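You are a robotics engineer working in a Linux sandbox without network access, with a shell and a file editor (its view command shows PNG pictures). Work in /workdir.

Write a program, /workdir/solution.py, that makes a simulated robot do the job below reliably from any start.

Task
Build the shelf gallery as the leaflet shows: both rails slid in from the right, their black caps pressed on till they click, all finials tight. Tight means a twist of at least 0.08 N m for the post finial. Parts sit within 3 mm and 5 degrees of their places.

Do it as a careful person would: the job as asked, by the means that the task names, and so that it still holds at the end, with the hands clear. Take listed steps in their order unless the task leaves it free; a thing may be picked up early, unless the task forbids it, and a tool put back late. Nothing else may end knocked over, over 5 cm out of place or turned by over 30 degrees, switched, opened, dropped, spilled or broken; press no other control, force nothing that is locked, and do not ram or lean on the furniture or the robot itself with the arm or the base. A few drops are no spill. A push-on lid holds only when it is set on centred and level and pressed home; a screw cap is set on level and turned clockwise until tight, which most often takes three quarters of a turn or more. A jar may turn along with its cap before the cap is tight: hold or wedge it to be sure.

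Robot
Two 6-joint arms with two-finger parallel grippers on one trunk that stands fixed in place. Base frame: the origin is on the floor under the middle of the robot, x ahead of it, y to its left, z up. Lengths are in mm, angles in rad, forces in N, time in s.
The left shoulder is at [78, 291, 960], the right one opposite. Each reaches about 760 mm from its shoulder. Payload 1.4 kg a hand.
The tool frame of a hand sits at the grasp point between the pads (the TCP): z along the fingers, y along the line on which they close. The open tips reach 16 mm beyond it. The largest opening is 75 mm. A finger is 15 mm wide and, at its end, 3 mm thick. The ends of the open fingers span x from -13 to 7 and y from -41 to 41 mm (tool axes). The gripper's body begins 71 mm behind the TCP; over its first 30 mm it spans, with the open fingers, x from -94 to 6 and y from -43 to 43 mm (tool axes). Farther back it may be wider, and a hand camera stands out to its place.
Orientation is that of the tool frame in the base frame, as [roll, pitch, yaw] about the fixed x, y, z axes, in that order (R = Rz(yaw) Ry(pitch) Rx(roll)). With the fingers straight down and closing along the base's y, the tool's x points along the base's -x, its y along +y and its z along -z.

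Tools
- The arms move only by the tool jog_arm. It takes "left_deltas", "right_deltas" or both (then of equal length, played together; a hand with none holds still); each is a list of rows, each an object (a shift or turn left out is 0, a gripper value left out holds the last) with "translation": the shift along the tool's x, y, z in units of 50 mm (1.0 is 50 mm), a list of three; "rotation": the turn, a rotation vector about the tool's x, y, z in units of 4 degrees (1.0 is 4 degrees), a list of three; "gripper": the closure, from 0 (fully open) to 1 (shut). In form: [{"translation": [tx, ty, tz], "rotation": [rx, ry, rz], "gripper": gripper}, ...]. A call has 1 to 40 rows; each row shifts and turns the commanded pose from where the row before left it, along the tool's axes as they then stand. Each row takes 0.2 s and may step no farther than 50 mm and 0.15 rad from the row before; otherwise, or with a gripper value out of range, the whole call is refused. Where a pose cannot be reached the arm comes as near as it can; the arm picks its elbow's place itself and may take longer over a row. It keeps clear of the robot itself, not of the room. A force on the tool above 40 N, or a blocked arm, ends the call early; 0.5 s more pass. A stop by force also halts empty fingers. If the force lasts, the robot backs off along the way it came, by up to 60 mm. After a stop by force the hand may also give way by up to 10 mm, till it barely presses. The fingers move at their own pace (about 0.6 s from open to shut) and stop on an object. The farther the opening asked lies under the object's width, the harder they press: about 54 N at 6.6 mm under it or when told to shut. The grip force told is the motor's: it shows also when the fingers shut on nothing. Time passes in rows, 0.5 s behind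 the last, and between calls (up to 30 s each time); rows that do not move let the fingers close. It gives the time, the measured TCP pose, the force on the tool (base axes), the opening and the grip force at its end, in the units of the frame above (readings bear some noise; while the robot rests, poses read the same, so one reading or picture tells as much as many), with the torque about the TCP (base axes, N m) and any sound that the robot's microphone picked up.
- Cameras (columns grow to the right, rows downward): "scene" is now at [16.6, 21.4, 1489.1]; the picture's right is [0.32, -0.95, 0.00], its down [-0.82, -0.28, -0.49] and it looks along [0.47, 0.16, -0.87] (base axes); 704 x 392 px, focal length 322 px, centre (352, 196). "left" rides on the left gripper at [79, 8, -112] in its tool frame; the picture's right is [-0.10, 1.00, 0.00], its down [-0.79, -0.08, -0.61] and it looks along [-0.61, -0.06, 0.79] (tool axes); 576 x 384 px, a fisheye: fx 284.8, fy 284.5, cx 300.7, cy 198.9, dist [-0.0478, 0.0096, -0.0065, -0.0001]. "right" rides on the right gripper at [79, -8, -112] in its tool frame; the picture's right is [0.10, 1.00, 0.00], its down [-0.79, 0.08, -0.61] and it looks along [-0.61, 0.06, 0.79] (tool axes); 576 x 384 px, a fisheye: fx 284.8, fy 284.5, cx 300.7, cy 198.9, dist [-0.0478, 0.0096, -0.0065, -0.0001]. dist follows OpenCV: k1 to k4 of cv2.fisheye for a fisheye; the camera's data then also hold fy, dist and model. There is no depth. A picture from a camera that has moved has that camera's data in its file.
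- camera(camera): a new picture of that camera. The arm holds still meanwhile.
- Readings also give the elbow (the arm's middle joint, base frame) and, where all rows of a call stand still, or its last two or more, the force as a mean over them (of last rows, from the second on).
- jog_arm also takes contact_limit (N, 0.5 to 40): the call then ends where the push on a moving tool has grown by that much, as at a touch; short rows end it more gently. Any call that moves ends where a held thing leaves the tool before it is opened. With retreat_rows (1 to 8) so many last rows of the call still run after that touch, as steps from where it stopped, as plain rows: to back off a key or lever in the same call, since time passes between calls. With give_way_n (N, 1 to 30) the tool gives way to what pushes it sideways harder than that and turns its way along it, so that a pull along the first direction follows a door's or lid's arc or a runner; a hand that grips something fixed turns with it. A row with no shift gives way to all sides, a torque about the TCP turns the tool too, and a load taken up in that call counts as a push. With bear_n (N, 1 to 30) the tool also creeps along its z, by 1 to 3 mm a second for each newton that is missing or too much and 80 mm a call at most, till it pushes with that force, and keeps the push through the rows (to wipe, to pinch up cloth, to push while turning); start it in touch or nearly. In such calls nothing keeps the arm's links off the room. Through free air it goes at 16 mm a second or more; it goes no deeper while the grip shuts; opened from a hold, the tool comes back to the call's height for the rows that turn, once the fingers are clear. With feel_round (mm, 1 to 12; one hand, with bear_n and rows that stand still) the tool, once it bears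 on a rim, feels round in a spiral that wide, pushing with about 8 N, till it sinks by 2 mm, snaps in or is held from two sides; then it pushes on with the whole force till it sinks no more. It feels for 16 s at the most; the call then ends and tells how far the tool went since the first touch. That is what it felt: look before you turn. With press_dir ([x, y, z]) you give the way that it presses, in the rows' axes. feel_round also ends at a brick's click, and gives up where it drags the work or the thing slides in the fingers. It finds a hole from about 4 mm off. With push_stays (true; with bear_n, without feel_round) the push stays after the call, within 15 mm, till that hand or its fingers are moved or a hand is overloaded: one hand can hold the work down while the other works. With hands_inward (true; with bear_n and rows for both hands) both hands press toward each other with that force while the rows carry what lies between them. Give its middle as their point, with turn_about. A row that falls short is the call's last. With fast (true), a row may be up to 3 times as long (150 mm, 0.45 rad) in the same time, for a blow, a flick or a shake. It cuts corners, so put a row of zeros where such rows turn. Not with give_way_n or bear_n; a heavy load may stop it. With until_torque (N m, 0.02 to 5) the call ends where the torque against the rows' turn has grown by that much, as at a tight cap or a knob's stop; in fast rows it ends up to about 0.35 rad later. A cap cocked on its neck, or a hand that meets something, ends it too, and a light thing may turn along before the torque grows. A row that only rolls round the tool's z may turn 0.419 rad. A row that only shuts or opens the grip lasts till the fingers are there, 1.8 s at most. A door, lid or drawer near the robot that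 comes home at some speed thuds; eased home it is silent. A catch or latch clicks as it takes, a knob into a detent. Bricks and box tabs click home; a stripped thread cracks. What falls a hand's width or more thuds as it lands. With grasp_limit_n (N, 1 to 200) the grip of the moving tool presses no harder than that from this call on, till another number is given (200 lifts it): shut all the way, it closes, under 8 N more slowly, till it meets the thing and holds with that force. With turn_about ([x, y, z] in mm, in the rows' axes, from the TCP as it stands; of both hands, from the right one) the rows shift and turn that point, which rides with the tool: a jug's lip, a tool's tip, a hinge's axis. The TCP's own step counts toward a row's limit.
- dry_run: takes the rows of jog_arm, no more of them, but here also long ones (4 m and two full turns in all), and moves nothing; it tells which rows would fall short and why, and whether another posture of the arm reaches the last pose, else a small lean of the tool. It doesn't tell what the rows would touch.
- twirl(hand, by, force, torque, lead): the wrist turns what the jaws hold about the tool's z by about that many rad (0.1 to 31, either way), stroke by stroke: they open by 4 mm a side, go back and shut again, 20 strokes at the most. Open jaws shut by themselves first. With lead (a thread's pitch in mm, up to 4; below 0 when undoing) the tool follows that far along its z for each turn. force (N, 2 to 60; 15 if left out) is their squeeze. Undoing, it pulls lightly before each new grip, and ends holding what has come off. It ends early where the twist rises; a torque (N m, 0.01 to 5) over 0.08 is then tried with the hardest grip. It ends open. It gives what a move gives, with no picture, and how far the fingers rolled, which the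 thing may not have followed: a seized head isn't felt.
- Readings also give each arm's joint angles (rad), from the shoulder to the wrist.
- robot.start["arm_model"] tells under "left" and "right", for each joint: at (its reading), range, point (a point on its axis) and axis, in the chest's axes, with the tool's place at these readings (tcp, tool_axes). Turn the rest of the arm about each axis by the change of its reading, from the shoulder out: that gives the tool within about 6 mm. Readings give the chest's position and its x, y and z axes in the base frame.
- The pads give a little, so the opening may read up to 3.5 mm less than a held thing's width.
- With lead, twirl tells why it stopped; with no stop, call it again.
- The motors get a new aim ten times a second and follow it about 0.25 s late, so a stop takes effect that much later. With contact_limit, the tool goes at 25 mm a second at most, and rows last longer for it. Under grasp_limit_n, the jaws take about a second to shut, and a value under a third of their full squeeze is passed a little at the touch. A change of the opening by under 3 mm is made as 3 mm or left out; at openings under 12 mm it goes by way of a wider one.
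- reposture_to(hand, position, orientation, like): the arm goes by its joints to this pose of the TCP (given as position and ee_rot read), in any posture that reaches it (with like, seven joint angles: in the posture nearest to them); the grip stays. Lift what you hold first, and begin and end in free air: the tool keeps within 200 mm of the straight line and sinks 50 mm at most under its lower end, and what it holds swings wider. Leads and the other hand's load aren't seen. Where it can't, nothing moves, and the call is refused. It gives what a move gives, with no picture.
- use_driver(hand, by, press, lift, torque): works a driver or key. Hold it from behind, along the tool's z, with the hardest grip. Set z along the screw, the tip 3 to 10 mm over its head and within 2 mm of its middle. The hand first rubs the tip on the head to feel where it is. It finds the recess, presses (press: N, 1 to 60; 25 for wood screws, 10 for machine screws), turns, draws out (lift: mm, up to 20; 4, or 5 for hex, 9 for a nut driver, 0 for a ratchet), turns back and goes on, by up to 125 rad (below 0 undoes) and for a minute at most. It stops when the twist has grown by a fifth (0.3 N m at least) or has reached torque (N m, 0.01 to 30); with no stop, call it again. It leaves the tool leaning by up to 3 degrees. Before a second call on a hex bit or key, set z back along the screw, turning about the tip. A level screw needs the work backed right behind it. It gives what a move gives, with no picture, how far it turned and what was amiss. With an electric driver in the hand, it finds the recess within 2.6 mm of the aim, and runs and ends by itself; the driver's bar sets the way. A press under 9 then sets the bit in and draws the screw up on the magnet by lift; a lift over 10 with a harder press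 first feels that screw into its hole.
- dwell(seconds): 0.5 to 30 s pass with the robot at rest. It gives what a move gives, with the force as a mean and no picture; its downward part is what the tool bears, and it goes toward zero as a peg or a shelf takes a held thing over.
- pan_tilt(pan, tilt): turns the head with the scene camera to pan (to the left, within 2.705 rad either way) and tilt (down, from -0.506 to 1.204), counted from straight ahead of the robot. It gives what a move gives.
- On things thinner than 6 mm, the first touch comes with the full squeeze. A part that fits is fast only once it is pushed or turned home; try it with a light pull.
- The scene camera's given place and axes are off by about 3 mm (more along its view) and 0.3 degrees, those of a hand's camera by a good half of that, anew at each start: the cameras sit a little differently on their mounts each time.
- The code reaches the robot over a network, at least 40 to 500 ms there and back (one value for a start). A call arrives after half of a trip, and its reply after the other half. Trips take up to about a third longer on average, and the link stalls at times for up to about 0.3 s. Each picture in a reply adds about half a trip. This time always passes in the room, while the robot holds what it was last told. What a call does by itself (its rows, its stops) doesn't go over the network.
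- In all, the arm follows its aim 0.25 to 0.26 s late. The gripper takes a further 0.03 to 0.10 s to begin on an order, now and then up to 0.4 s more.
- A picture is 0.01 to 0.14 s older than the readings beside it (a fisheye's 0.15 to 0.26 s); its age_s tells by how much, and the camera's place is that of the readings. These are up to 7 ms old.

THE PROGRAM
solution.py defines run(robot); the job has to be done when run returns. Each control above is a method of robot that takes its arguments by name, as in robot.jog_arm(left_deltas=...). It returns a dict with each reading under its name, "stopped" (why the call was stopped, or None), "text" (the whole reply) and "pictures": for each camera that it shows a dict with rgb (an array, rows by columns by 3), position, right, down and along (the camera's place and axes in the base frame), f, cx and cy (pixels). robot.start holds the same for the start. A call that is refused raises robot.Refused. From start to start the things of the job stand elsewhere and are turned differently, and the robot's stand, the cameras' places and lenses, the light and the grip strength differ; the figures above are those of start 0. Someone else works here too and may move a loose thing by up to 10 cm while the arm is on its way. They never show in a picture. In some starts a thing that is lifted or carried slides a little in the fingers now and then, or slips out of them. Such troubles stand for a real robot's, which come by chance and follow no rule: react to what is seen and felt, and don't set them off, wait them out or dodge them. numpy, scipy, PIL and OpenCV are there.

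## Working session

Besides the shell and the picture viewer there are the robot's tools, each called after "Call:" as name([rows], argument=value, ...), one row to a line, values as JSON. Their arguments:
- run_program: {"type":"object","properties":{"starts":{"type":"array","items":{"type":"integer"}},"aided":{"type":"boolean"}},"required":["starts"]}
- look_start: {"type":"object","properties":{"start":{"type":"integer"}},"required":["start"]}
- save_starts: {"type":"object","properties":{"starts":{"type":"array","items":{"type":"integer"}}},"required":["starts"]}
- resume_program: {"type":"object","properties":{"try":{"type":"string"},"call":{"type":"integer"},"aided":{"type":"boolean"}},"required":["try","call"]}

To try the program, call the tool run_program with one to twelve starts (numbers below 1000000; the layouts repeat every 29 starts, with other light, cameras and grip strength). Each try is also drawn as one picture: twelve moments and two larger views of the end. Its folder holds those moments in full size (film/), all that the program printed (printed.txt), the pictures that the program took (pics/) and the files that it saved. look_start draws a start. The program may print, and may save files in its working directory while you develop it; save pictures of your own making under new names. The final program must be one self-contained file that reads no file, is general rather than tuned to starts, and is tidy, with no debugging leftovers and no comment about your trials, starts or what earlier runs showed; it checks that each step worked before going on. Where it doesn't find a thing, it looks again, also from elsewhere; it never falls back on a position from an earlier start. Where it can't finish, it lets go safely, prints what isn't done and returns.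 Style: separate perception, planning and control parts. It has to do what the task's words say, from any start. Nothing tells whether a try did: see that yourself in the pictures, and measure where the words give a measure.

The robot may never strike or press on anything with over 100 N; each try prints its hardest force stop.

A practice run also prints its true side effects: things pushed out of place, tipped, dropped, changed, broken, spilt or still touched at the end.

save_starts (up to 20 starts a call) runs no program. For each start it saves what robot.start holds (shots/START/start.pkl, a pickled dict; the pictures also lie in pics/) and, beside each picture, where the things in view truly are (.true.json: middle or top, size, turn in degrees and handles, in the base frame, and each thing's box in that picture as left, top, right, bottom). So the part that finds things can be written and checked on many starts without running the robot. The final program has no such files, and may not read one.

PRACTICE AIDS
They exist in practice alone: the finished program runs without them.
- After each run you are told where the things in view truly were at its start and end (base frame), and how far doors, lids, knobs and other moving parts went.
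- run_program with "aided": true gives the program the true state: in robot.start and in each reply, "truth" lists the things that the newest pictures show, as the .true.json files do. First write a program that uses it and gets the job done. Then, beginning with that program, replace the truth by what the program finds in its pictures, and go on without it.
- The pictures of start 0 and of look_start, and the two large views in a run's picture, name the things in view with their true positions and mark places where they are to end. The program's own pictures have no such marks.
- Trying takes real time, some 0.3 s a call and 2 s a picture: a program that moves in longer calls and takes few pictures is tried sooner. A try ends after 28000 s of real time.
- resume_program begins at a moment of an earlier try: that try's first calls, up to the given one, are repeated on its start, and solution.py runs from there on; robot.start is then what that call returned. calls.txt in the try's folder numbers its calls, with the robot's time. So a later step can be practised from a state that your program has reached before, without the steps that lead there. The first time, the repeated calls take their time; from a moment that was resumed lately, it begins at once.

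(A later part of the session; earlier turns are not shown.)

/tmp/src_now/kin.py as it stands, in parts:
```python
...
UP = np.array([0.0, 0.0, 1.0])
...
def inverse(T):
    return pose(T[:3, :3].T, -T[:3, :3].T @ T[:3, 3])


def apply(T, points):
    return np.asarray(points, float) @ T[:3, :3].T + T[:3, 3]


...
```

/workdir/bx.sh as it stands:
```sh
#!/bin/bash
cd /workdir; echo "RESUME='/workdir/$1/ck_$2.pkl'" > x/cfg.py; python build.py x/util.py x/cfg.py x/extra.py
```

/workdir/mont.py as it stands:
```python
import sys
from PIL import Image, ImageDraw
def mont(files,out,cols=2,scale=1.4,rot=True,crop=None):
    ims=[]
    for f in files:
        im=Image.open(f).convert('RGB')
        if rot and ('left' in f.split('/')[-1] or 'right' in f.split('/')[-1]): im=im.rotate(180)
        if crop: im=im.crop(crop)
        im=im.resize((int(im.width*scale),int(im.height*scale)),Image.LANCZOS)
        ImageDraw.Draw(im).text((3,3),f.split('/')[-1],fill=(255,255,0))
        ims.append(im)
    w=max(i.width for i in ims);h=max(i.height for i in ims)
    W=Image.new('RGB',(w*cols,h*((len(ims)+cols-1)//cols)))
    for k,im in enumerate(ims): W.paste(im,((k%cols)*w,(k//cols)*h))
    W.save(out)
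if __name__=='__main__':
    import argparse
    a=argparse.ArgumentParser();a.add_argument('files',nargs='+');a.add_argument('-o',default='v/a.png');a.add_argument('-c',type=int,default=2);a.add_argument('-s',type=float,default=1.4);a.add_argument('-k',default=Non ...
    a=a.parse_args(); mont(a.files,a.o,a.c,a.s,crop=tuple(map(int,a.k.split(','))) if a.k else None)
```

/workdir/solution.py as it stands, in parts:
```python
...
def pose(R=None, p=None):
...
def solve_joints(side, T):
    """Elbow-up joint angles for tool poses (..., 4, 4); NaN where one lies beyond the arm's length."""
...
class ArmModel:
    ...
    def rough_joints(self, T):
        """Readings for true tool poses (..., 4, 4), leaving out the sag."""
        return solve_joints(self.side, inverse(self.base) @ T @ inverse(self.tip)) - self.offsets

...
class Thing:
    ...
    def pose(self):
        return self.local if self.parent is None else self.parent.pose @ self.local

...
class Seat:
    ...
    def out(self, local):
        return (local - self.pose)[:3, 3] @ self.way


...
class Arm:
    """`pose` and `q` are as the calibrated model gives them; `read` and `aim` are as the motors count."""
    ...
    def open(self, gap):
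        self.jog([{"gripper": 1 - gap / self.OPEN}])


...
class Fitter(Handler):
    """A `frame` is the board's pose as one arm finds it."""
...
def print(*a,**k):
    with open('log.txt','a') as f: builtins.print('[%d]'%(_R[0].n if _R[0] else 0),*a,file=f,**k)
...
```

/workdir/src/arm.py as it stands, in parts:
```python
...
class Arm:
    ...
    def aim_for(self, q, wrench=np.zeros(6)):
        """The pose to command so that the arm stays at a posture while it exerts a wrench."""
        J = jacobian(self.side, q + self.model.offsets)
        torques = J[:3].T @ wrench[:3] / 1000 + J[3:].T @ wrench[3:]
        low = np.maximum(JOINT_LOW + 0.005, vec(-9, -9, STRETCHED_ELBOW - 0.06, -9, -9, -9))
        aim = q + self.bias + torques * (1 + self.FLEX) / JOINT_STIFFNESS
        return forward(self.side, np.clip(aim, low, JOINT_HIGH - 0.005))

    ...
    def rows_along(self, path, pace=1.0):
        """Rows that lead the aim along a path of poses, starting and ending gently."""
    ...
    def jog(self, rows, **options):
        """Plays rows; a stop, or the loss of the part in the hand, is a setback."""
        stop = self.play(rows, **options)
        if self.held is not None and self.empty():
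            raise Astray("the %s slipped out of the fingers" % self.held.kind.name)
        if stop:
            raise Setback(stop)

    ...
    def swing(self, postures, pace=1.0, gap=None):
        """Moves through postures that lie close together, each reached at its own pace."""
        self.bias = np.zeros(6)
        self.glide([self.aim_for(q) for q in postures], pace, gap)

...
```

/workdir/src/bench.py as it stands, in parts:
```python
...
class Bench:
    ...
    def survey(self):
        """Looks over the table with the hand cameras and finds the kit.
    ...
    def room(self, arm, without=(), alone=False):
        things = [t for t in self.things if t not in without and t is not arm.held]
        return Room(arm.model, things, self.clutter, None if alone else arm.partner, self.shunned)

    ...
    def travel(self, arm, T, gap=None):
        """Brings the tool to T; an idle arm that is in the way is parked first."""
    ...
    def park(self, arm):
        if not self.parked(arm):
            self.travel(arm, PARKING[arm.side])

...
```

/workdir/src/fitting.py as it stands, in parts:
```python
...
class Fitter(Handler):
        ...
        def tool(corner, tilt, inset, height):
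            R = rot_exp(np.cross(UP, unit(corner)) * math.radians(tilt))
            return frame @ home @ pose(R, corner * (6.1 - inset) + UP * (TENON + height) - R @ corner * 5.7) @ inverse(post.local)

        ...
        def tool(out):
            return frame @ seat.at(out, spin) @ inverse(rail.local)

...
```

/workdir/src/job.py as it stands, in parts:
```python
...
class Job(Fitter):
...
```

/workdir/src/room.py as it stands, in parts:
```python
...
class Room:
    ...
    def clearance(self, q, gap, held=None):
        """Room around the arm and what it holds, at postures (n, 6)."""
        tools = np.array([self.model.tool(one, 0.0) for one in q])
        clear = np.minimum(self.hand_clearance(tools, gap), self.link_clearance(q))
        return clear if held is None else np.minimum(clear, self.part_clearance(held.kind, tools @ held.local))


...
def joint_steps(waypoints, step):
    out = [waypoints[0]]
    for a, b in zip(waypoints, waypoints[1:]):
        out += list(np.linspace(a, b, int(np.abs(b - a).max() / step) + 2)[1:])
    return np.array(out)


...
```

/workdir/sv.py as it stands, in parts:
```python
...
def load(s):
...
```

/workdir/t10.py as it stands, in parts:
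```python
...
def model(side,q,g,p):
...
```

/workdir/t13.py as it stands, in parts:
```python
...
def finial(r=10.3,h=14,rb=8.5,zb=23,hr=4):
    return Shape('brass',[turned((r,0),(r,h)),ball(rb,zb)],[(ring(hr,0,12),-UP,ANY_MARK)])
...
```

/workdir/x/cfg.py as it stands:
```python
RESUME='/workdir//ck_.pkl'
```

View /workdir/v/a.png

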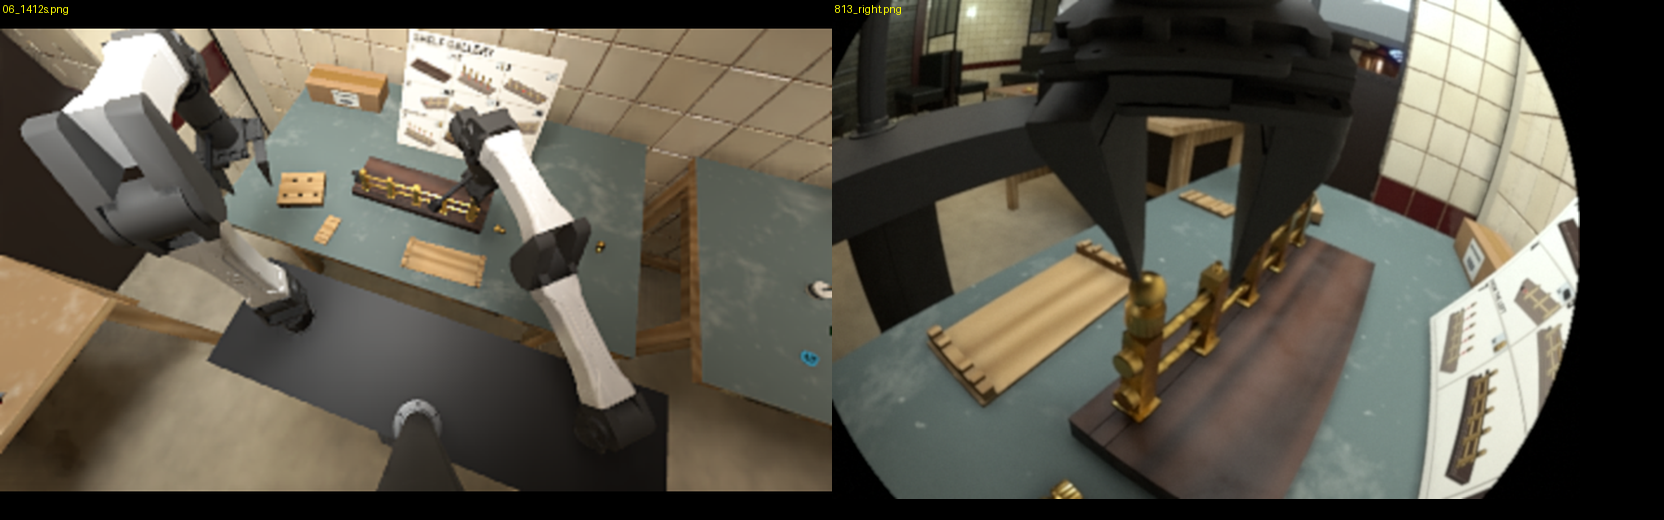

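```bash
cd /workdir && cp -r src src_bak7 && python - <<'E'
import re
# mark development-only lines so that the final build leaves them out
for f in ('handle','fitting'):
    L=open(f'src/{f}.py').read().split('\n'); out=[]
    for l in L:
        if re.match(r"\s+(print\('   |before = d6|after = d6|if turns > needed - step or turns < 0.5)",l): l+='  # DEV'
        out.append(l)
    open(f'src/{f}.py','w').write('\n'.join(out))
open('build.py','w').write('''import sys
parts=[open(f'/workdir/src/{f}.py').read() for f in open('/workdir/src/ORDER').read().split()]
parts+=[open(f).read() for f in sys.argv[1:]]
src=''.join(parts)
if len(sys.argv)==1: src=''.join(l for l in src.splitlines(True) if not l.rstrip().endswith('# DEV'))
compile(src,'solution.py','exec')
open('/workdir/solution.py','w').write(src); print(src.count('\\n'),'lines')
''')
E
python build.py && grep -n "print\|d6" solution.py; cat x/extra.py
cat > x/extra.py <<'E'

def EXTRA(robot):
    pt=Arm.play_together
    def pt2(s,rows,**o):
        r=pt(s,rows,**o)
        if _on[0]:
            qa=solve_joints(s.side,s.aim); qr=solve_joints(s.side,s.read)
            print('   ~',len(rows[s]),'aim',np.degrees(qa),'read-aim',np.degrees(qr-qa),'F',s.force,'T',np.array(s.reply[s.side+'_torque'])*10,'gap',s.gap, 'elbow',s.reply[s.side+'_elbow'])
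            if np.abs(qr-qa).max()>0.07:
                print('      ',s.reply['text'][:160].replace('\n','|'))
                if _n2[0]<4:
                    _n2[0]+=1
                    from PIL import Image
                    for c in ('scene','left','right'): Image.fromarray(robot.camera(camera=c)['pictures'][c]['rgb']).save(f'my_x{_n2[0]}_{c}.png')
        return r
    Arm.play_together=pt2
    sc=Fitter.screw
    def sc2(s,arm,finial,stroke):
        _on[0]=True
        tools=s.board.pose@finial.seat.pose@stroke
        print(np.degrees(arm.model.rough_joints(tools)))
        sc(s,arm,finial,stroke)
    Fitter.screw=sc2
    tn=Arm.turn
    def tn2(s,*a,**k):
        _c[0]+=1
        if _c[0]>2: raise KeyError('enough')
        return tn(s,*a,**k)
    Arm.turn=tn2
_on=[False]; _n2=[0]; _c=[0]
E
./bx.sh runs/054_start142 706
```

```text
2776 lines
825:    """A way in which a part rests. Cut at `level` over the ground it shows a length by width footprint;
826:    `poses` are those that the part may have with that footprint on the origin and along x."""
828:    def __init__(self, name, level, footprint, poses, on_table=False):
829:        self.name, self.level, self.footprint, self.poses, self.on_table = name, level, footprint, poses, on_table
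1092:        """The best few (score, x, y, turn) for a footprint with the material inside and not around it."""
1142:    swing = min(20.0, 600 * slack / stance.footprint[0])
1203:        for place in overhead.places(votes, *stance.footprint, wanted - len(best(SURE)) + 3):
1213:    places = overhead.places(overhead.votes("board", TABLE_Z + BOARD_TOP), *BOARD.stances[0].footprint, 1)
2700:                print("%s: %s" % (name, setback))
2776:    print("Not done: " + ", ".join(missing) if missing else "The shelf gallery is built.")

def EXTRA(robot):
    fin=Job.finish
    def fin2(s,seat):
        n=robot.n; r=fin(s,seat)
        if robot.n>n: raise SystemError
        return r
    Job.finish=fin2
2964 lines
```

Call:
resume_program(try="054_start142", call=706, aided=true)

```text
start 142: the program ran to its end; ended at 1447 s after 77 calls; force stops 0; side effects: gal finial2 is still touched; picture: runs/055_start142/film.png
truly, at the start (base frame, mm): oak shelf board middle [525.0, 183.0, 742.0], turned -91.0 degrees; gallery post middle [602.0, 549.0, 778.0], turned -17.0 degrees; gallery post middle [494.0, 439.0, 740.0], turned -136.0 degrees; gallery post middle [634.0, 247.0, 778.0], turned 88.0 degrees; gallery post middle [280.0, 340.0, 778.0], turned -161.0 degrees; gallery post middle [411.0, 275.0, 778.0], turned -102.0 degrees; gallery rail middle [314.0, 63.0, 750.0], turned -178.0 degrees; gallery rail middle [364.0, 65.0, 750.0], turned -178.0 degrees; post finial middle [483.0, -64.0, 740.0], turned -100.0 degrees; post finial middle [587.0, -188.0, 740.0], turned 24.0 degrees; post finial middle [440.0, -190.0, 740.0], turned 43.0 degrees; post finial middle [633.0, 19.0, 740.0], turned -171.0 degrees; post finial middle [633.0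, -120.0, 740.0], turned 143.0 degrees; rail end cap middle [294.0, 405.0, 746.0], turned 175.0 degrees; rail end cap middle [344.0, 400.0, 746.0], turned 175.0 degrees; rail rest middle [340.0, 60.0, 740.0], turned -88.0 degrees
truly, at the end (base frame, mm): oak shelf board middle [525.0, 184.0, 742.0], turned -91.0 degrees; gallery post middle [482.0, 265.0, 785.0], turned -92.0 degrees; gallery post middle [484.0, 345.0, 785.0], turned -92.0 degrees; gallery post middle [480.0, 185.0, 785.0], turned 89.0 degrees; gallery post middle [478.0, 105.0, 785.0], turned -91.0 degrees; gallery post middle [476.0, 25.0, 785.0], turned -94.0 degrees; gallery rail middle [480.0, 190.0, 775.0], turned 178.0 degrees; gallery rail middle [480.0, 190.0, 807.0], turned 178.0 degrees; post finial middle [483.0, -64.0, 740.0], turned -100.0 degrees; post finial middle [476.0, 25.0, 845.0], turned -125.0 degrees; post finial middle [633.0, -120.0, 740.0], turned 143.0 degrees; rail end cap middle [485.0, 369.0, 775.0], turned 178.0 degrees; rail end cap middle [485.0, 369.0, 807.0], turned -1.0 degrees; rail rest middle [338.0, 60.0, 740.0], turned -87.0 degrees; end cap rest middle [323.0, 401.0, 735.0], turned -95.0 degrees; post holder middle [420.0, 530.0, 742.0], turned -69.0 degrees
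```

```bash
cd /workdir && grep -v "^ \[" runs/055_start142/log.txt | cut -c1-250 | head -60;  grep "^ \[" runs/055_start142/log.txt | head -30
```

```text
[706]   take finial lying [ 435.5 -192.   740.1] right lean 12 (np.float64(20.4),)
[710]     #1 sight_lying r finial 0.76/44 [-0.4  0.2 -0.4 -0.   0.   0.8] cams
[715]    grip [ 0.7 -0.4  1.9 -0.   0.2  0.2] gap 20.2
[727]     #2 sight_held r board 0.71/583 [ 0.2  0.2 -2.4 -0.7  0.7 -0. ] finial 0.68/39 [ 0.  -0.  -1.5  0.5 -0.   0.7] cams 3.1
[727]     # held err [0.9 2.  0.8]
[734]    on top 1.7088170889829115
[747]     #3 sight_held r board 0.65/910 [ 0.8  0.4 -1.3 -0.5  0.7 -0.2] finial 0.63/33 [ 0.  -0.1 -0.4  0.1  1.9  0.2] cams 4.7
[747]     # held err [0.4 1.9 0.3]
[747]    set on [0.1 0.  6.3] sunk 2.7
[750]    stroke right 160 lean 24
[750] [[ 36.3  60.1  43.7  66.6 -23.5 -79.1]
[752]    ~ 15 aim [39.1  6.6 95.7 77.3  2.5  2.8] read-aim [-0.4  0.4 -0.3  0.   0.1 -0.2] F [0.4 0.  0.2] T [ 0.2 -0.1  0.2] gap 74.6 elbow [99.8, 332.0, 1221.9]
[755]    ~ 39 aim [ 33.7  61.5  28.9  80.9 -23.7 -81.9] read-aim [ 0.2  0.3 -0.3 -6.1  0.3  0. ] F [-3.8 -2.9 -2.3] T [ 1.5 -2.4  0. ] gap 36.2 elbow [270.0, -159.0, 1085.0]
[755]        time: 1393.7|left_position: [266.1, 460.6, 987.5]|left_ee_rot: [-3.096, 0.009, -2.508]|left_wrist_force: [-0.4, -0.8, -0.7]|left_torque: [0.0, -0.04, 0.0]|left_
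[758]   OFF right [ 0.2  0.4 -0.3 -6.6  0.3  0. ] goal [ 33.7  61.5  28.9  80.9 -23.7 -81.9] [-3.8 -2.9 -2.3]
[760]     #4 gauge r board 0.71/336 [8.2 5.7 4.4 0.2 0.5 0.2] cams
[760]     #5 gauge r board 0.71/338 [ 0.9 -0.4  4.5  0.2  0.5  0. ] cams
[761]    ~ 10 aim [ 36.1  65.9  30.9  73.8 -24.  -79.6] read-aim [-0.2  0.  -0.6  0.1  0.2  0.1] F [-4.3 -3.  -0.1] T [ 0.1 -0.5 -0.2] gap 36.2 elbow [270.9, -146.9, 1068.1]
[762]    ~ 2 aim [ 36.2  65.9  31.4  73.8 -24.2 -79.7] read-aim [-0.   0.2  0.3 -0.1  0.5  0.1] F [1.6 0.4 0.3] T [-0.2  0.1 -0.4] gap 36.2 elbow [270.9, -146.0, 1067.0]
[763]    ~ 3 aim [ 36.2  65.7  30.8  73.9 -24.4 -79.7] read-aim [-0.1  0.6  0.   0.   0.2 -0.1] F [ 3.4  1.5 -0.6] T [-0.1  0.1 -0.1] gap 36.2 elbow [272.0, -146.2, 1065.0]
[764]    ~ 2 aim [ 36.2  65.4  30.8  73.8 -24.3 -79.5] read-aim [-0.1  0.7  0.1  0.2  0.1 -0.2] F [0.5 0.5 0.2] T [-0.2  0.   0. ] gap 36.2 elbow [270.8, -146.1, 1067.0]
[765]    ~ 1 aim [ 36.2  65.4  30.8  73.8 -24.3 -79.5] read-aim [-0.1  0.5  0.1  0.2  0.  -0. ] F [1.3 0.7 0.2] T [ 0.  -0.4  0.6] gap 19.8 elbow [271.0, -146.1, 1068.1]
[766]    ~ 28 aim [42.8 63.2 36.1 70.  22.7 77.3] read-aim [-0.2 -0.4  1.   0.1  0.1 -0.6] F [0.9 2.3 1. ] T [-0.2  0.   0.1] gap 19.8 elbow [246.9, -127.9, 1081.1]
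[766]    turned 0.42 False [1.2 1.4 2.4] [0.2 1.1 0.5] [ 0.6 -5.3  1.2] 19.8 [-0.02, 0.0, 0.01]
[767]    ~ 2 aim [42.6 62.  37.2 70.  22.7 76.9] read-aim [-0.1  0.3  0.8 -0.3  0.1 -0.1] F [ 1.6  1.  -0.5] T [-0.2 -0.2  0.5] gap 19.8 elbow [246.8, -129.1, 1083.0]
[768]    ~ 1 aim [42.6 62.  37.2 70.  22.7 76.9] read-aim [-0.   0.2  0.9 -0.5  0.2 -0. ] F [ 1.3  1.4 -0.2] T [-0.2  0.1  0.1] gap 36.8 elbow [245.9, -129.1, 1083.8]
[769]    ~ 28 aim [ 36.2  65.2  30.8  73.7 -24.1 -79.4] read-aim [ 0.1 -0.8  1.4 -0.5  0.   0.4] F [-3.7 -2.7 -1.3] T [ 0.2 -0.2 -0.2] gap 36.8 elbow [268.1, -146.9, 1075.0]
[770]    ~ 2 aim [ 36.2  65.2  30.8  73.7 -24.1 -79.4] read-aim [ 0.1 -0.9  0.8 -0.5 -0.   0.4] F [-3.1 -1.9 -0.5] T [ 0.2  0.  -0.4] gap 36.8 elbow [267.9, -146.9, 1073.9]
[771]    ~ 4 aim [ 36.   66.4  30.2  74.1 -24.  -79.9] read-aim [ 0.1 -0.7  1.3 -0.6 -0.  -0. ] F [-2.6 -0.7 -0.5] T [0.  0.2 0.1] gap 36.8 elbow [270.1, -146.8, 1069.9]
[772]    ~ 2 aim [ 36.   66.6  29.6  74.3 -24.  -79.6] read-aim [ 0.1 -0.8  0.9 -0.8 -0.   0.1] F [1.  0.3 0.8] T [ 0.1  0.  -0.2] gap 36.8 elbow [270.9, -146.1, 1067.9]
[773]    ~ 2 aim [ 36.   66.7  29.8  74.5 -24.  -79.6] read-aim [ 0.1 -0.8  1.5 -0.6 -0.   0.1] F [-2.1 -0.5 -0.6] T [0.2 0.  0. ] gap 36.8 elbow [271.2, -146.0, 1067.1]
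[774]    ~ 1 aim [ 36.   66.7  29.8  74.5 -24.  -79.6] read-aim [-0.  -0.7  1.9 -1.1 -0.1 -0.1] F [0.3 0.3 0.1] T [ 0.3 -0.3 -0.4] gap 20.3 elbow [271.0, -147.0, 1066.9]
[775]    ~ 28 aim [42.6 64.8 34.6 70.8 22.9 77.1] read-aim [-0.2 -0.3 -0.   0.4 -0.4 -0.4] F [1.4 0.  0.4] T [ 0.2 -0.3 -0.1] gap 20.3 elbow [251.0, -125.9, 1072.7]
[775]    turned 0.84 False [1.3 2.4 1.9] [3.4 1.6 3.9] [ 0.8 -3.6  5.3] 20.3 [0.02, -0.03, -0.01]
[776]    ~ 2 aim [42.2 65.4 33.1 72.  22.4 76.6] read-aim [ 0.1 -0.8  1.6 -0.7  0.   0.1] F [-1.2 -2.2 -0.8] T [ 0.  -0.4 -0.1] gap 20.3 elbow [251.0, -125.9, 1072.7]
[777]    ~ 1 aim [42.2 65.4 33.1 72.  22.4 76.6] read-aim [ 0.1 -0.6  1.  -0.4  0.   0.1] F [-1.9 -1.3 -0.5] T [ 0.   0.  -0.3] gap 36.3 elbow [251.0, -125.9, 1072.7]
[778]    ~ 28 aim [ 35.9  66.8  29.4  74.5 -24.  -79.7] read-aim [-0.  -1.1  2.1 -1.2 -0.  -0.1] F [-2.7 -2.8 -0.3] T [ 0.1 -0.4  0.1] gap 36.3 elbow [271.0, -146.9, 1069.1]
[779]    ~ 2 aim [ 35.9  66.8  29.4  74.5 -24.  -79.7] read-aim [ 0.  -0.6  1.3 -0.7 -0.  -0.1] F [-3.2 -2.2 -0.5] T [-0.5  0.  -0.3] gap 36.3 elbow [271.0, -146.8, 1067.1]
[780]    ~ 2 aim [ 36.   66.7  29.4  74.5 -24.  -79.6] read-aim [-0.  -0.6  1.4 -0.7 -0.1 -0.1] F [-0.1  0.6 -0.4] T [0.2 0.  0.1] gap 36.3 elbow [270.8, -146.1, 1067.0]
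[781]    ~ 2 aim [ 36.1  66.6  29.4  74.6 -23.9 -79.5] read-aim [-0.1 -0.6  1.5 -0.8 -0.1 -0.2] F [-0.9 -0.3 -0.6] T [0.  0.4 0. ] gap 36.3 elbow [270.8, -146.1, 1067.0]
[782]    ~ 2 aim [ 36.2  66.6  29.3  74.6 -23.9 -79.4] read-aim [-0.1 -0.3  0.7 -0.3 -0.1 -0.2] F [1.7 1.9 0.7] T [-0.3 -0.2  0.2] gap 36.3 elbow [270.8, -146.1, 1067.0]
[783]    ~ 1 aim [ 36.2  66.6  29.3  74.6 -23.9 -79.4] read-aim [-0.  -0.9  2.2 -0.9  0.  -0.1] F [0.5 0.3 0.1] T [ 0.2  0.  -0.1] gap 19.8 elbow [271.0, -146.2, 1067.8]
[783] CRASH Traceback (most recent call last):
  File "solution.py", line 2931, in run
    try: _run(robot)
         ~~~~^^^^^^^
  File "solution.py", line 2788, in run
    job.work()
    ~~~~~~~~^^
  File "solution.py", line 2777, in work
    if all(self.finish(seat) for seat in self.steps()) and not self.persist("rails", self.check_rails):
       ~~~^^^^^^^^^^^^^^^^^^^^^^^^^^^^^^^^^^^^^^^^^^^^
  File "solution.py", line 2777, in <genexpr>
    if all(self.finish(seat) for seat in self.steps()) and not self.persist("rails", self.check_rails):
           ~~~~~~~~~~~^^^^^^
  File "solution.py", line 2915, in fin2
    ok=fin(s,seat); print('DONE' if ok else 'FAILED',seat.name,'t=%.0f'%robot.t,true_off(seat)); save_state(s,'ck_%d.pkl'%robot.n); return ok
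  File "solution.py", line 2730, in finish
    done = self.persist(seat.name, lambda: seat in self.fast or fit(seat))
  File "solution.py", line 2713, in persist
 [ 36.4  56.7  50.3  60.  -22.6 -70.3]
 [ 36.6  53.9  55.6  54.1 -21.3 -61.6]
 [ 36.8  51.6  60.1  48.9 -19.5 -53. ]
 [ 37.1  49.7  63.7  44.5 -17.3 -44.5]
 [ 37.5  48.2  66.7  40.7 -14.7 -36.2]
 [ 37.9  47.   69.1  37.7 -11.9 -28.1]
 [ 38.3  46.1  70.8  35.3  -8.7 -20.1]
 [ 38.8  45.5  72.   33.8  -5.4 -12.2]
 [ 39.3  45.2  72.7  32.9  -2.   -4.4]
 [ 39.8  45.1  72.8  32.8   1.4   3.4]
 [ 40.3  45.3  72.3  33.5   4.9  11.2]
 [ 40.8  45.8  71.3  34.8   8.2  19.1]
 [ 41.3  46.6  69.7  36.9  11.4  27. ]
 [ 41.7  47.7  67.5  39.8  14.3  35.1]
 [ 42.1  49.2  64.7  43.4  17.   43.3]
 [ 42.5  50.9  61.3  47.6  19.3  51.7]
 [ 42.7  53.1  57.1  52.6  21.2  60.3]
 [ 42.9  55.7  52.1  58.2  22.6  69. ]
 [ 43.1  58.9  46.   64.6  23.6  77.7]
 [ 43.1  62.9  38.3  71.8  24.1  86.5]]
```

```bash
cd /workdir && grep -H "OFF" runs/0[45]*/log.txt | cut -c1-170 | head -60; python - <<'E'
import pickle,glob,numpy as np
rows=[]
for f in glob.glob('runs/05[1-4]*/sv_*.pkl'):
    d=pickle.load(open(f,'rb'))
    for v in d['views']:
        rows.append((f.split('/')[1],v[1],*np.degrees(v[2]),*np.degrees(v[6][:6])))
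import collections
A=np.array([r[2:] for r in rows])
t=A[:,3]+A[:,9]
for k in np.argsort(-t)[:400:12]: print(rows[k][:2],A[k,:6].round(1),'off',A[k,9].round(1),'true',t[k].round(1))
E
```

```text
runs/041_start40/log.txt:[1517]   OFF left [ 0.2 -0.4  0.7 -2.9  0.5  0.2] goal [-24.7  61.9  30.9  83.1 -22.5 -86.5] [-3.   1.2 -1.6]
runs/041_start40/log.txt:[1731]   OFF left [ 0.1  0.4 -0.1 -3.3  0.3  0.2] goal [ -10.4   56.9   39.6   85.2   -9.5 -112.7] [1.4 1.4 0. ]
runs/041_start44/log.txt:[103]   OFF left [ 0.9 -1.5  0.7 -0.9  2.7  3.5] goal [-40.7  47.6  75.3  67.9 -59.4 -94.3] [-0.3  0.4 -0.2]
runs/041_start47/log.txt:[741]   OFF right [ 0.1  2.  -3.  -4.1 -0.1 -0.2] goal [ 19.8  68.6  25.1  77.7 -43.5 -83.5] [ 0.3 -0.1 -1.1]
runs/044_start67/log.txt:[1582]   OFF right [-0.1  2.5 -5.   2.6  0.1  0.1] goal [ 10.5  66.9  24.4  85.8 -35.7 -82.5] [ 1.2 -0.2 -0.6]
runs/047_start112/log.txt:[1222]   OFF left [-0.   1.3 -3.2  2.  -0.1 -0.1] goal [-13.2  68.4  28.2  77.8 -40.9 -81.4] [ 0.2  0.1 -0.4]
runs/047_start84/log.txt:[291]   OFF left [-0.1  1.3 -3.1  1.3  0.4 -0. ] goal [ 8.7 77.4 28.  84.  -5.6 53.4] [1.6 0.4 0. ]
runs/051_start84/log.txt:[338]   OFF left [ 2.  -2.1  0.5  0.5  3.1  2.1] goal [-20.7  41.8 104.9  48.  -22.7  65.7] [-1.  -0.1  0.1]
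runs/051_start84/log.txt:[936]   OFF right [ -0.1  -0.4  -0.2 -11.5   0.3  -0.1] goal [ 34.5  65.   26.1  83.3 -23.9 -89.3] [-3.9 -0.4 -1.7]
runs/053_start116/log.txt:[281]   OFF left [ 0.1 -0.4 -0.   2.5 -0.6  0. ] goal [ 21.2  24.6 147.7 -47.5  44.7  29.8] [-0.3 -0.3 -0.9]
runs/053_start139/log.txt:[51]   OFF left [ 0.1  0.2  0.3  2.8 -0.1 -0.1] goal [-17.2  37.4 131.4 -64.8  -0.8  -4.6] [ 0.9 -0.2 -1.7]
runs/054_start127/log.txt:[1377]   OFF left [ 0.1 -0.1 -0.3 -8.4  0.2  0.2] goal [-21.8  64.9  26.5  86.1 -16.6 -91.5] [-2.2  1.2 -1.1]
runs/054_start127/log.txt:[1461]   OFF left [ 0.   0.2 -1.  -6.3  0.2 -0.2] goal [-21.8  63.7  28.9  85.  -16.6 -91.7] [-1.8  1.1  0.1]
runs/054_start127/log.txt:[1548]   OFF left [ 0.1 -0.3  1.8 -6.2  0.3  0.1] goal [-25.3  62.   28.7  85.3 -22.6 -87. ] [-2.9  1.5 -1.4]
runs/054_start128/log.txt:[1121]   OFF right [-0.1  1.4 -2.7  2.3 -0.8  0.4] goal [  74.6   72.2   34.8   55.    43.7 -112.7] [ 0.7 -2.3  0.6]
runs/054_start133/log.txt:[193]   OFF left [ 0.   0.1 -0.1  2.7  0.  -0. ] goal [-30.6  23.9 121.2 -11.9 -10.1 -19.1] [ 1.4  0.  -1.8]
runs/054_start135/log.txt:[1314]   OFF right [-0.1  1.5 -3.4  1.6 -0.1  0.4] goal [ 21.8  79.   24.3  77.8  13.6 -46.1] [-0.6 -1.   0. ]
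runs/054_start142/log.txt:[754]   OFF right [ 0.2  0.2  0.8 -6.2  0.2 -0. ] goal [ 33.8  61.6  28.8  80.9 -23.7 -81.9] [-2.1 -0.8 -1.7]
runs/055_start142/log.txt:[758]   OFF right [ 0.2  0.4 -0.3 -6.6  0.3  0. ] goal [ 33.7  61.5  28.9  80.9 -23.7 -81.9] [-3.8 -2.9 -2.3]
('051_start74', 'right') [  40.    58.9   37.5   85.5   -9.5 -108.3] off 1.4 true 86.9
('054_start134', 'left') [-23.2  63.3  31.4  84.  -23.3 -85.2] off 0.2 true 84.2
('051_start62', 'left') [-37.5  59.4  34.7  83.6 -26.4 -82.2] off -1.4 true 82.2
('051_start84', 'right') [ 34.2  61.   32.6  76.8 -23.5 -81. ] off 4.4 true 81.2
('051_start84', 'left') [   3.5   62.4   34.2   83.9   16.7 -102.6] off -3.6 true 80.2
('053_start119', 'left') [ -13.5   47.4   55.2   77.6   -7.8 -112.1] off 1.9 true 79.5
('054_start142', 'left') [ 15.2  54.7  52.5  81.4  16.1 -70.8] off -3.6 true 77.8
('054_start133', 'left') [  -0.9   59.7   40.7   77.8   15.  -104. ] off -1.5 true 76.4
('054_start142', 'left') [ -23.7   56.5   48.2   79.     2.1 -108.4] off -3.6 true 75.4
('051_start74', 'left') [ -25.7   40.9   66.7   76.2   -5.3 -109.9] off -1.8 true 74.4
('051_start84', 'left') [ -2.8  63.1  41.   77.   16.8 -99.8] off -3.6 true 73.4
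('053_start121', 'left') [39.9  3.1 98.9 73.  -0.4  2.6] off -0.0 true 73.0
('053_start121', 'left') [39.9  3.1 98.9 73.  -0.4  2.6] off -0.0 true 73.0
('053_start121', 'left') [39.9  3.1 98.9 73.  -0.4  2.6] off -0.0 true 73.0
('051_start74', 'right') [ 18.6  42.8  68.6  70.9 -21.8 -68.1] off 1.4 true 72.3
('051_start68', 'right') [43.  52.3 55.  68.6 -1.5 99.5] off 2.7 true 71.4
('051_start62', 'left') [ 16.2  29.8  85.7  72.2  10.7 -68.3] off -1.4 true 70.8
('051_start64', 'right') [-8.6 43.8 73.6 70.  -7.4  7.2] off 0.4 true 70.4
('053_start136', 'right') [ 42.1  57.9  61.1  68.4  28.9 -75.9] off 1.0 true 69.4
('053_start116', 'right') [-14.1  22.8  93.   70.6 -31.9 -96. ] off -1.6 true 69.0
('051_start66', 'left') [ -8.8  53.1  60.   71.4  14.1 -90.8] off -3.1 true 68.3
('053_start121', 'right') [-14.6  21.8  94.2  66.  -32.2 -94.8] off 2.1 true 68.1
('054_start135', 'left') [ -21.3   58.1   50.2   67.7   16.9 -103.3] off 0.1 true 67.9
('054_start135', 'right') [-14.7  20.9  95.1  67.1 -30.2 -95.1] off 0.7 true 67.8
('051_start68', 'right') [-14.9  19.1  97.3  64.9 -31.  -96.7] off 2.7 true 67.6
('054_start135', 'right') [15.9 45.5 66.8 66.9 -0.9 26.7] off 0.7 true 67.5
('051_start68', 'left') [-40.5  27.4  85.1  70.5   1.3 -17.4] off -3.1 true 67.4
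('054_start134', 'left') [-42.6  27.3  84.9  66.8   0.6 -12.9] off 0.2 true 67.0
('053_start129', 'left') [-42.3  26.5  86.7  67.5  -0.2 -16.3] off -0.7 true 66.9
('051_start115', 'right') [ 16.2  59.2  41.9  63.9 -37.6 -69. ] off 2.6 true 66.4
('051_start64', 'left') [-43.6  25.1  87.7  62.9   1.9 -13.8] off 3.2 true 66.1
('054_start142', 'left') [ 29.9  67.7  58.1  69.5  38.4 -51.6] off -3.6 true 65.8
('051_start66', 'left') [ 61.1  54.7  85.9  68.7  25.4 -48.5] off -3.1 true 65.6
('054_start134', 'left') [-52.8  56.8  58.8  65.1 -59.4 -89.9] off 0.2 true 65.2
```

```bash
cd /workdir && python mont.py runs/055_start142/my_x1_scene.png runs/055_start142/my_x1_left.png -o v/a.png -c 2 -s 1.4
```

```text
(no output)
```

View /workdir/v/a.png

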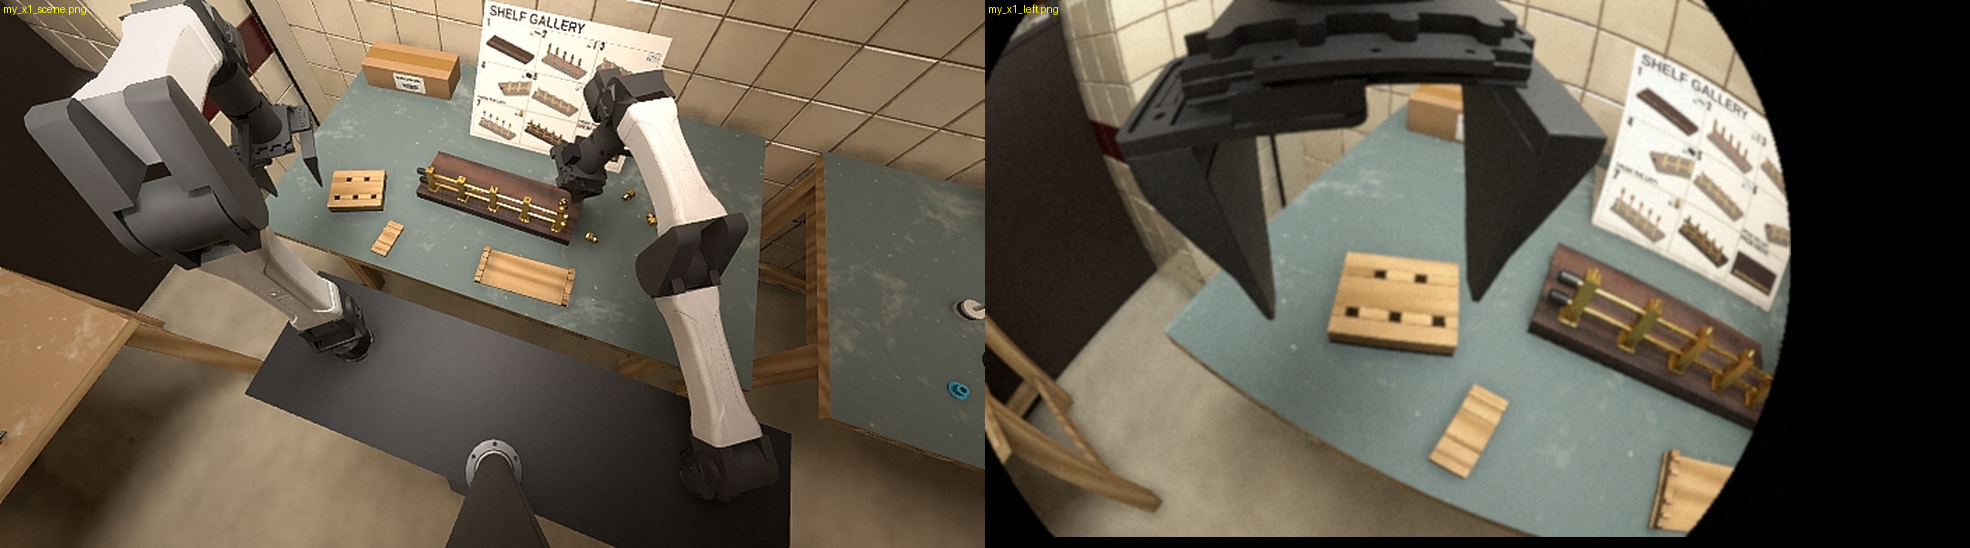

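```bash
cd /workdir && cat > x/extra.py <<'E'

def EXTRA(robot):
    sw=Arm.swing
    def sw2(s,P,pace=1.0,gap=None):
        if _on[0] and s.side=='right':
            J=_on[0]; room=J.room(s); fin=_on[1]
            cl=room.clearance(P,36.0)
            for q,c,p in list(zip(P,cl,pace))[-30:]:
                T=s.model.tool(q); print('   path',np.degrees(q),'finial in tool',apply(inverse(T),apply(fin.pose,22.6*UP)),'clear %.1f pace %.2f'%(c,p))
            rows=s.rows_along([s.aim]+[s.aim_for(q) for q in P],pace); s.bias=np.zeros(6)
            s.jog(rows[:-16])
            for r in rows[-16:]:
                s.jog([r]); print('   real',np.degrees(s.q),np.degrees(solve_joints(s.side,s.read)-solve_joints(s.side,s.aim)),apply(inverse(s.pose),apply(fin.pose,22.6*UP)))
            raise KeyError
        sw(s,P,pace,gap)
    Arm.swing=sw2
    sc=Fitter.screw
    def sc2(s,arm,finial,stroke):
        _on[:]=s,finial
        sc(s,arm,finial,stroke)
    Fitter.screw=sc2
_on=[False,None]
E
./bx.sh runs/054_start142 706
```

```text
2956 lines
```

Call:
resume_program(try="054_start142", call=706)

```text
start 142: the program ran to its end; ended at 1400 s after 64 calls; force stops 0; side effects: none; picture: runs/056_start142/film.png
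truly, at the start (base frame, mm): oak shelf board middle [525.0, 183.0, 742.0], turned -91.0 degrees; gallery post middle [602.0, 549.0, 778.0], turned -17.0 degrees; gallery post middle [494.0, 439.0, 740.0], turned -136.0 degrees; gallery post middle [634.0, 247.0, 778.0], turned 88.0 degrees; gallery post middle [280.0, 340.0, 778.0], turned -161.0 degrees; gallery post middle [411.0, 275.0, 778.0], turned -102.0 degrees; gallery rail middle [314.0, 63.0, 750.0], turned -178.0 degrees; gallery rail middle [364.0, 65.0, 750.0], turned -178.0 degrees; post finial middle [483.0, -64.0, 740.0], turned -100.0 degrees; post finial middle [587.0, -188.0, 740.0], turned 24.0 degrees; post finial middle [440.0, -190.0, 740.0], turned 43.0 degrees; post finial middle [633.0, 19.0, 740.0], turned -171.0 degrees; post finial middle [633.0, -120.0, 740.0], turned 143.0 degrees; rail end cap middle [294.0, 405.0, 746.0], turned 175.0 degrees; rail end cap middle [344.0, 400.0, 746.0], turned 175.0 degrees; rail rest middle [340.0, 60.0, 740.0], turned -88.0 degrees
truly, at the end (base frame, mm): oak shelf board middle [525.0, 184.0, 742.0], turned -91.0 degrees; gallery post middle [482.0, 265.0, 785.0], turned -92.0 degrees; gallery post middle [484.0, 345.0, 785.0], turned -92.0 degrees; gallery post middle [480.0, 185.0, 785.0], turned 89.0 degrees; gallery post middle [478.0, 105.0, 785.0], turned -91.0 degrees; gallery post middle [476.0, 25.0, 785.0], turned -92.0 degrees; gallery rail middle [480.0, 188.0, 775.0], turned 179.0 degrees; gallery rail middle [480.0, 187.0, 807.0], turned 179.0 degrees; post finial middle [483.0, -64.0, 740.0], turned -100.0 degrees; post finial middle [587.0, -188.0, 740.0], turned 24.0 degrees; post finial middle [476.0, 25.0, 846.0],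 turned 179.0 degrees; post finial middle [519.0, -335.0, 740.0], turned 102.0 degrees; post finial middle [633.0, -120.0, 740.0], turned 143.0 degrees; rail rest middle [338.0, 60.0, 740.0], turned -87.0 degrees; end cap rest middle [323.0, 401.0, 735.0], turned -95.0 degrees; post holder middle [420.0, 530.0, 742.0], turned -69.0 degrees
```

```bash
cd /workdir && grep -E "path|real|stroke" runs/056_start142/log.txt | cut -c1-200
```

```text
[749]    stroke right 160 lean 24
[753]    path [ 43.6  36.7  62.1  49.6   5.8 -51.2] finial in tool [ 9.6 52.8 99.9] clear 77.3 pace 1.00
[753]    path [ 43.2  37.3  60.9  51.3   4.4 -52.7] finial in tool [  7.2  49.2 101. ] clear 78.5 pace 1.00
[753]    path [ 42.7  37.9  59.7  53.    3.  -54.2] finial in tool [  5.   45.4 102. ] clear 79.6 pace 1.00
[753]    path [ 42.2  38.5  58.5  54.7   1.6 -55.6] finial in tool [  3.1  41.5 103. ] clear 80.7 pace 1.00
[753]    path [ 41.7  39.   57.3  56.4   0.2 -57.1] finial in tool [  1.4  37.4 104. ] clear 81.7 pace 1.00
[753]    path [ 41.3  39.6  56.2  58.2  -1.2 -58.6] finial in tool [  0.   33.3 105. ] clear 82.7 pace 1.00
[753]    path [ 40.8  40.2  55.   59.9  -2.6 -60. ] finial in tool [ -1.1  29.  105.9] clear 83.7 pace 1.00
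[753]    path [ 40.3  40.7  53.8  61.6  -4.  -61.5] finial in tool [ -2.   24.6 106.8] clear 84.7 pace 1.00
[753]    path [ 39.8  41.3  52.6  63.3  -5.4 -63. ] finial in tool [ -2.6  20.1 107.6] clear 85.6 pace 1.00
[753]    path [ 39.4  41.9  51.4  65.   -6.8 -64.4] finial in tool [ -2.9  15.5 108.4] clear 86.4 pace 1.00
[753]    path [ 38.9  42.4  50.3  66.7  -8.2 -65.9] finial in tool [ -2.9  10.9 109.2] clear 87.4 pace 1.00
[753]    path [ 38.4  43.   49.1  68.5  -9.6 -67.4] finial in tool [ -2.6   6.3 109.9] clear 88.6 pace 1.00
[753]    path [ 37.9  43.6  47.9  70.2 -11.  -68.8] finial in tool [ -2.1   1.6 110.6] clear 89.9 pace 1.00
[753]    path [ 37.5  44.2  46.7  71.9 -12.4 -70.3] finial in tool [ -1.2  -3.1 111.2] clear 90.5 pace 1.00
[753]    path [ 37.   44.7  45.5  73.6 -13.8 -71.8] finial in tool [ -0.1  -7.7 111.7] clear 90.4 pace 1.00
[753]    path [ 36.5  45.3  44.3  75.3 -15.2 -73.2] finial in tool [  1.4 -12.4 112.2] clear 90.5 pace 1.00
[753]    path [ 36.   45.9  43.2  77.  -16.6 -74.7] finial in tool [  3.1 -17.  112.6] clear 90.8 pace 1.00
[753]    path [ 35.6  46.4  42.   78.8 -18.  -76.2] finial in tool [  5.1 -21.6 113. ] clear 91.2 pace 1.00
[753]    path [ 35.1  47.   40.8  80.5 -19.4 -77.6] finial in tool [  7.3 -26.1 113.3] clear 91.5 pace 1.00
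[753]    path [ 34.6  47.6  39.6  82.2 -20.8 -79.1] finial in tool [  9.9 -30.6 113.5] clear 91.7 pace 1.00
[753]    path [ 34.1  48.2  38.4  83.9 -22.2 -80.6] finial in tool [ 12.7 -34.9 113.6] clear 91.8 pace 1.00
[753]    path [ 33.7  48.7  37.3  85.6 -23.6 -82. ] finial in tool [ 15.8 -39.2 113.7] clear 91.9 pace 1.00
[753]    path [ 33.7  50.3  36.2  85.  -23.6 -82. ] finial in tool [ 13.2 -33.6 106.1] clear 84.3 pace 0.98
[753]    path [ 33.7  51.9  35.2  84.5 -23.6 -82. ] finial in tool [ 10.6 -28.2  98.3] clear 76.6 pace 0.87
[753]    path [ 33.7  53.5  34.1  83.9 -23.6 -82. ] finial in tool [  7.9 -23.   90.4] clear 68.8 pace 0.76
[753]    path [ 33.7  55.1  33.1  83.3 -23.6 -82. ] finial in tool [  5.1 -18.   82.4] clear 60.9 pace 0.65
[753]    path [ 33.7  56.7  32.   82.7 -23.7 -82. ] finial in tool [  2.3 -13.2  74.3] clear 53.0 pace 0.55
[753]    path [ 33.7  58.3  31.   82.1 -23.7 -81.9] finial in tool [-0.7 -8.6 66.1] clear 45.5 pace 0.46
[753]    path [ 33.8  59.9  29.9  81.5 -23.7 -81.9] finial in tool [-3.7 -4.2 57.8] clear 38.4 pace 0.46
[753]    path [ 33.8  61.6  28.9  80.9 -23.7 -81.9] finial in tool [-6.7 -0.  49.4] clear 32.2 pace 0.46
[755]    real [ 49.1  30.4  75.4  29.6  21.5 -34.7] [ 0.  -0.2  0.2 -0.1  0.1  0.4] [54.  79.  86.8]
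[756]    real [ 48.   31.8  72.3  33.7  18.2 -38.7] [ 0.2 -0.3  0.3 -0.5  0.5  0.3] [44.5 77.8 89.4]
[757]    real [ 46.5  33.7  68.3  39.3  13.7 -42.9] [ 0.  -0.  -0.4  0.3 -0.   0.2] [32.7 71.9 92.9]
[758]    real [ 45.2  34.9  66.   43.4   9.7 -47.4] [ 0.1 -0.4  0.7 -0.7  0.1  0.1] [21.9 64.  94.9]
[759]    real [ 43.7  36.6  62.3  48.8   5.4 -51.6] [ 0.  -0.4  0.6 -0.6  0.1  0.3] [13.2 54.5 98.9]
[760]    real [ 42.3  38.1  59.1  53.9   1.1 -56.3] [ 0.1 -0.7  1.  -0.9  0.1  0.2] [  6.6  42.5 102.4]
[761]    real [ 40.6  40.3  54.5  59.9  -3.8 -61.2] [-0.  -0.4  0.4 -0.4 -0.1  0.1] [  2.7  29.8 106. ]
[762]    real [ 39.2  41.8  51.4  65.   -7.9 -65.9] [ 0.2 -0.8  1.1 -1.1  0.4  0.3] [  1.2  15.8 108.9]
[763]    real [ 37.6  44.   47.   71.4 -12.7 -70.9] [ 0.2 -0.6  0.8 -0.5  0.4  0.3] [  2.1  -2.1 110.6]
[764]    real [ 35.7  45.9  43.3  77.  -18.2 -76.4] [-0.  -0.7  1.2 -1.1 -0.   0.1] [  7.5 -16.4 111.6]
[765]    real [ 34.   47.6  39.8  79.4 -23.  -81.4] [ 0.  -1.   1.9 -4.6  0.2  0.3] [ 19.3 -12.5 113. ]
[766]    real [ 33.9  52.4  36.5  78.2 -23.2 -82. ] [-0.  -0.6  1.6 -4.5  0.2 -0. ] [10.2  0.2 89.5]
[767]    real [ 33.8  56.   32.7  76.7 -23.3 -82.1] [-0.1 -0.3  0.2 -4.8  0.2 -0.1] [ 6.4 17.2 75.9]
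[768]    real [ 33.9  57.9  31.9  76.9 -23.2 -82.2] [-0.  -0.8  0.9 -3.8  0.2 -0.2] [ 1.7 15.4 64.6]
[769]    real [ 34.2  59.   32.5  76.5 -23.1 -82.1] [ 0.2 -1.5  2.5 -3.4  0.3 -0.1] [-1.2 11.4 53.4]
[770]    real [ 34.   59.9  32.3  75.6 -23.2 -82. ] [-0.  -1.5  2.9 -4.   0.2 -0.1] [-5.4 15.3 47.4]
    self.screw(arm, finial, stroke)
    sc(s,arm,finial,stroke)
    arm.swing(path[1:], np.clip(clear / 70, 0.2, 1.0 if arm.held is None else 0.7)[1:], gap)
```

```bash
cd /workdir && cat > x/extra.py <<'E'

def EXTRA(robot):
    def work(s):
        s.survey()
        s.park(s.arms['left']); arm=s.arms['right']
        s.travel(arm,arm.model.tool(np.radians([0,20,80,70,0,0])))
        def go(*d):
            q=np.radians(d); T=arm.model.tool(q)
            try: arm.swing(joint_steps([arm.q,q],0.05)[1:],0.6)
            except Setback as e: print('setback',e)
            print('X',np.array(d),'lag',np.degrees(solve_joints(arm.side,arm.read)-solve_joints(arm.side,arm.aim)),'z %.0f'%T[2,3],np.degrees(arm.reply['right_joint angles']))
        for q0 in (0,34):
          for q4,q5 in ((0,0),(-23,-82),(23,82),(-23,0),(0,-82)):
            for q1,q2 in ((20,80),(30,40),(48,38),(58,29)):
                go(q0,q1,q2,65,q4,q5); go(q0,q1,q2,86,q4,q5)
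        raise KeyError
    Job.work=work
E
./bx.sh runs/054_start142 706; python - <<'E'
import pickle
d=pickle.load(open('/workdir/shots/26/start.pkl','rb'))
for j in d['arm_model']['right']['joints'] if 'joints' in d['arm_model']['right'] else d['arm_model']['right'].items(): print(j)
E
```

```text
2951 lines
('at', [-0.5215, 0.44314, 0.0, 1.39225, 1.28997, 1.58301, -0.52273])
('range', [[-2.58309, 3.01942], [-1.53589, 2.05949], [0.0, 0.0], [0.03491, 3.05433], [-1.53589, 1.53589], [0.03491, 3.10669], [-2.05949, 2.05949]])
('point', [[60.0, -300.0, -40.9], [77.4, -309.9, 0.0], [77.4, -309.9, 0.0], [175.5, -366.3, 238.5], [394.2, -492.0, 232.3], [429.4, -512.3, 158.9], [395.5, -493.2, 123.0]])
('axis', [[0.0, 0.0, 1.0], [0.4982, 0.8671, 0.0], [0.0, 0.0, 0.0], [0.4982, 0.8671, 0.0], [0.4982, 0.8671, 0.0], [-0.867, 0.4981, -0.0161], [0.0078, -0.0187, -0.9998]])
('slides', [False, False, False, False, False, False, False])
('tcp', [352.5, -495.7, -8.3])
('tool_axes', [[-1.0, -0.0011, -0.0078], [-0.001, 0.9998, -0.0187], [0.0078, -0.0187, -0.9998]])
```

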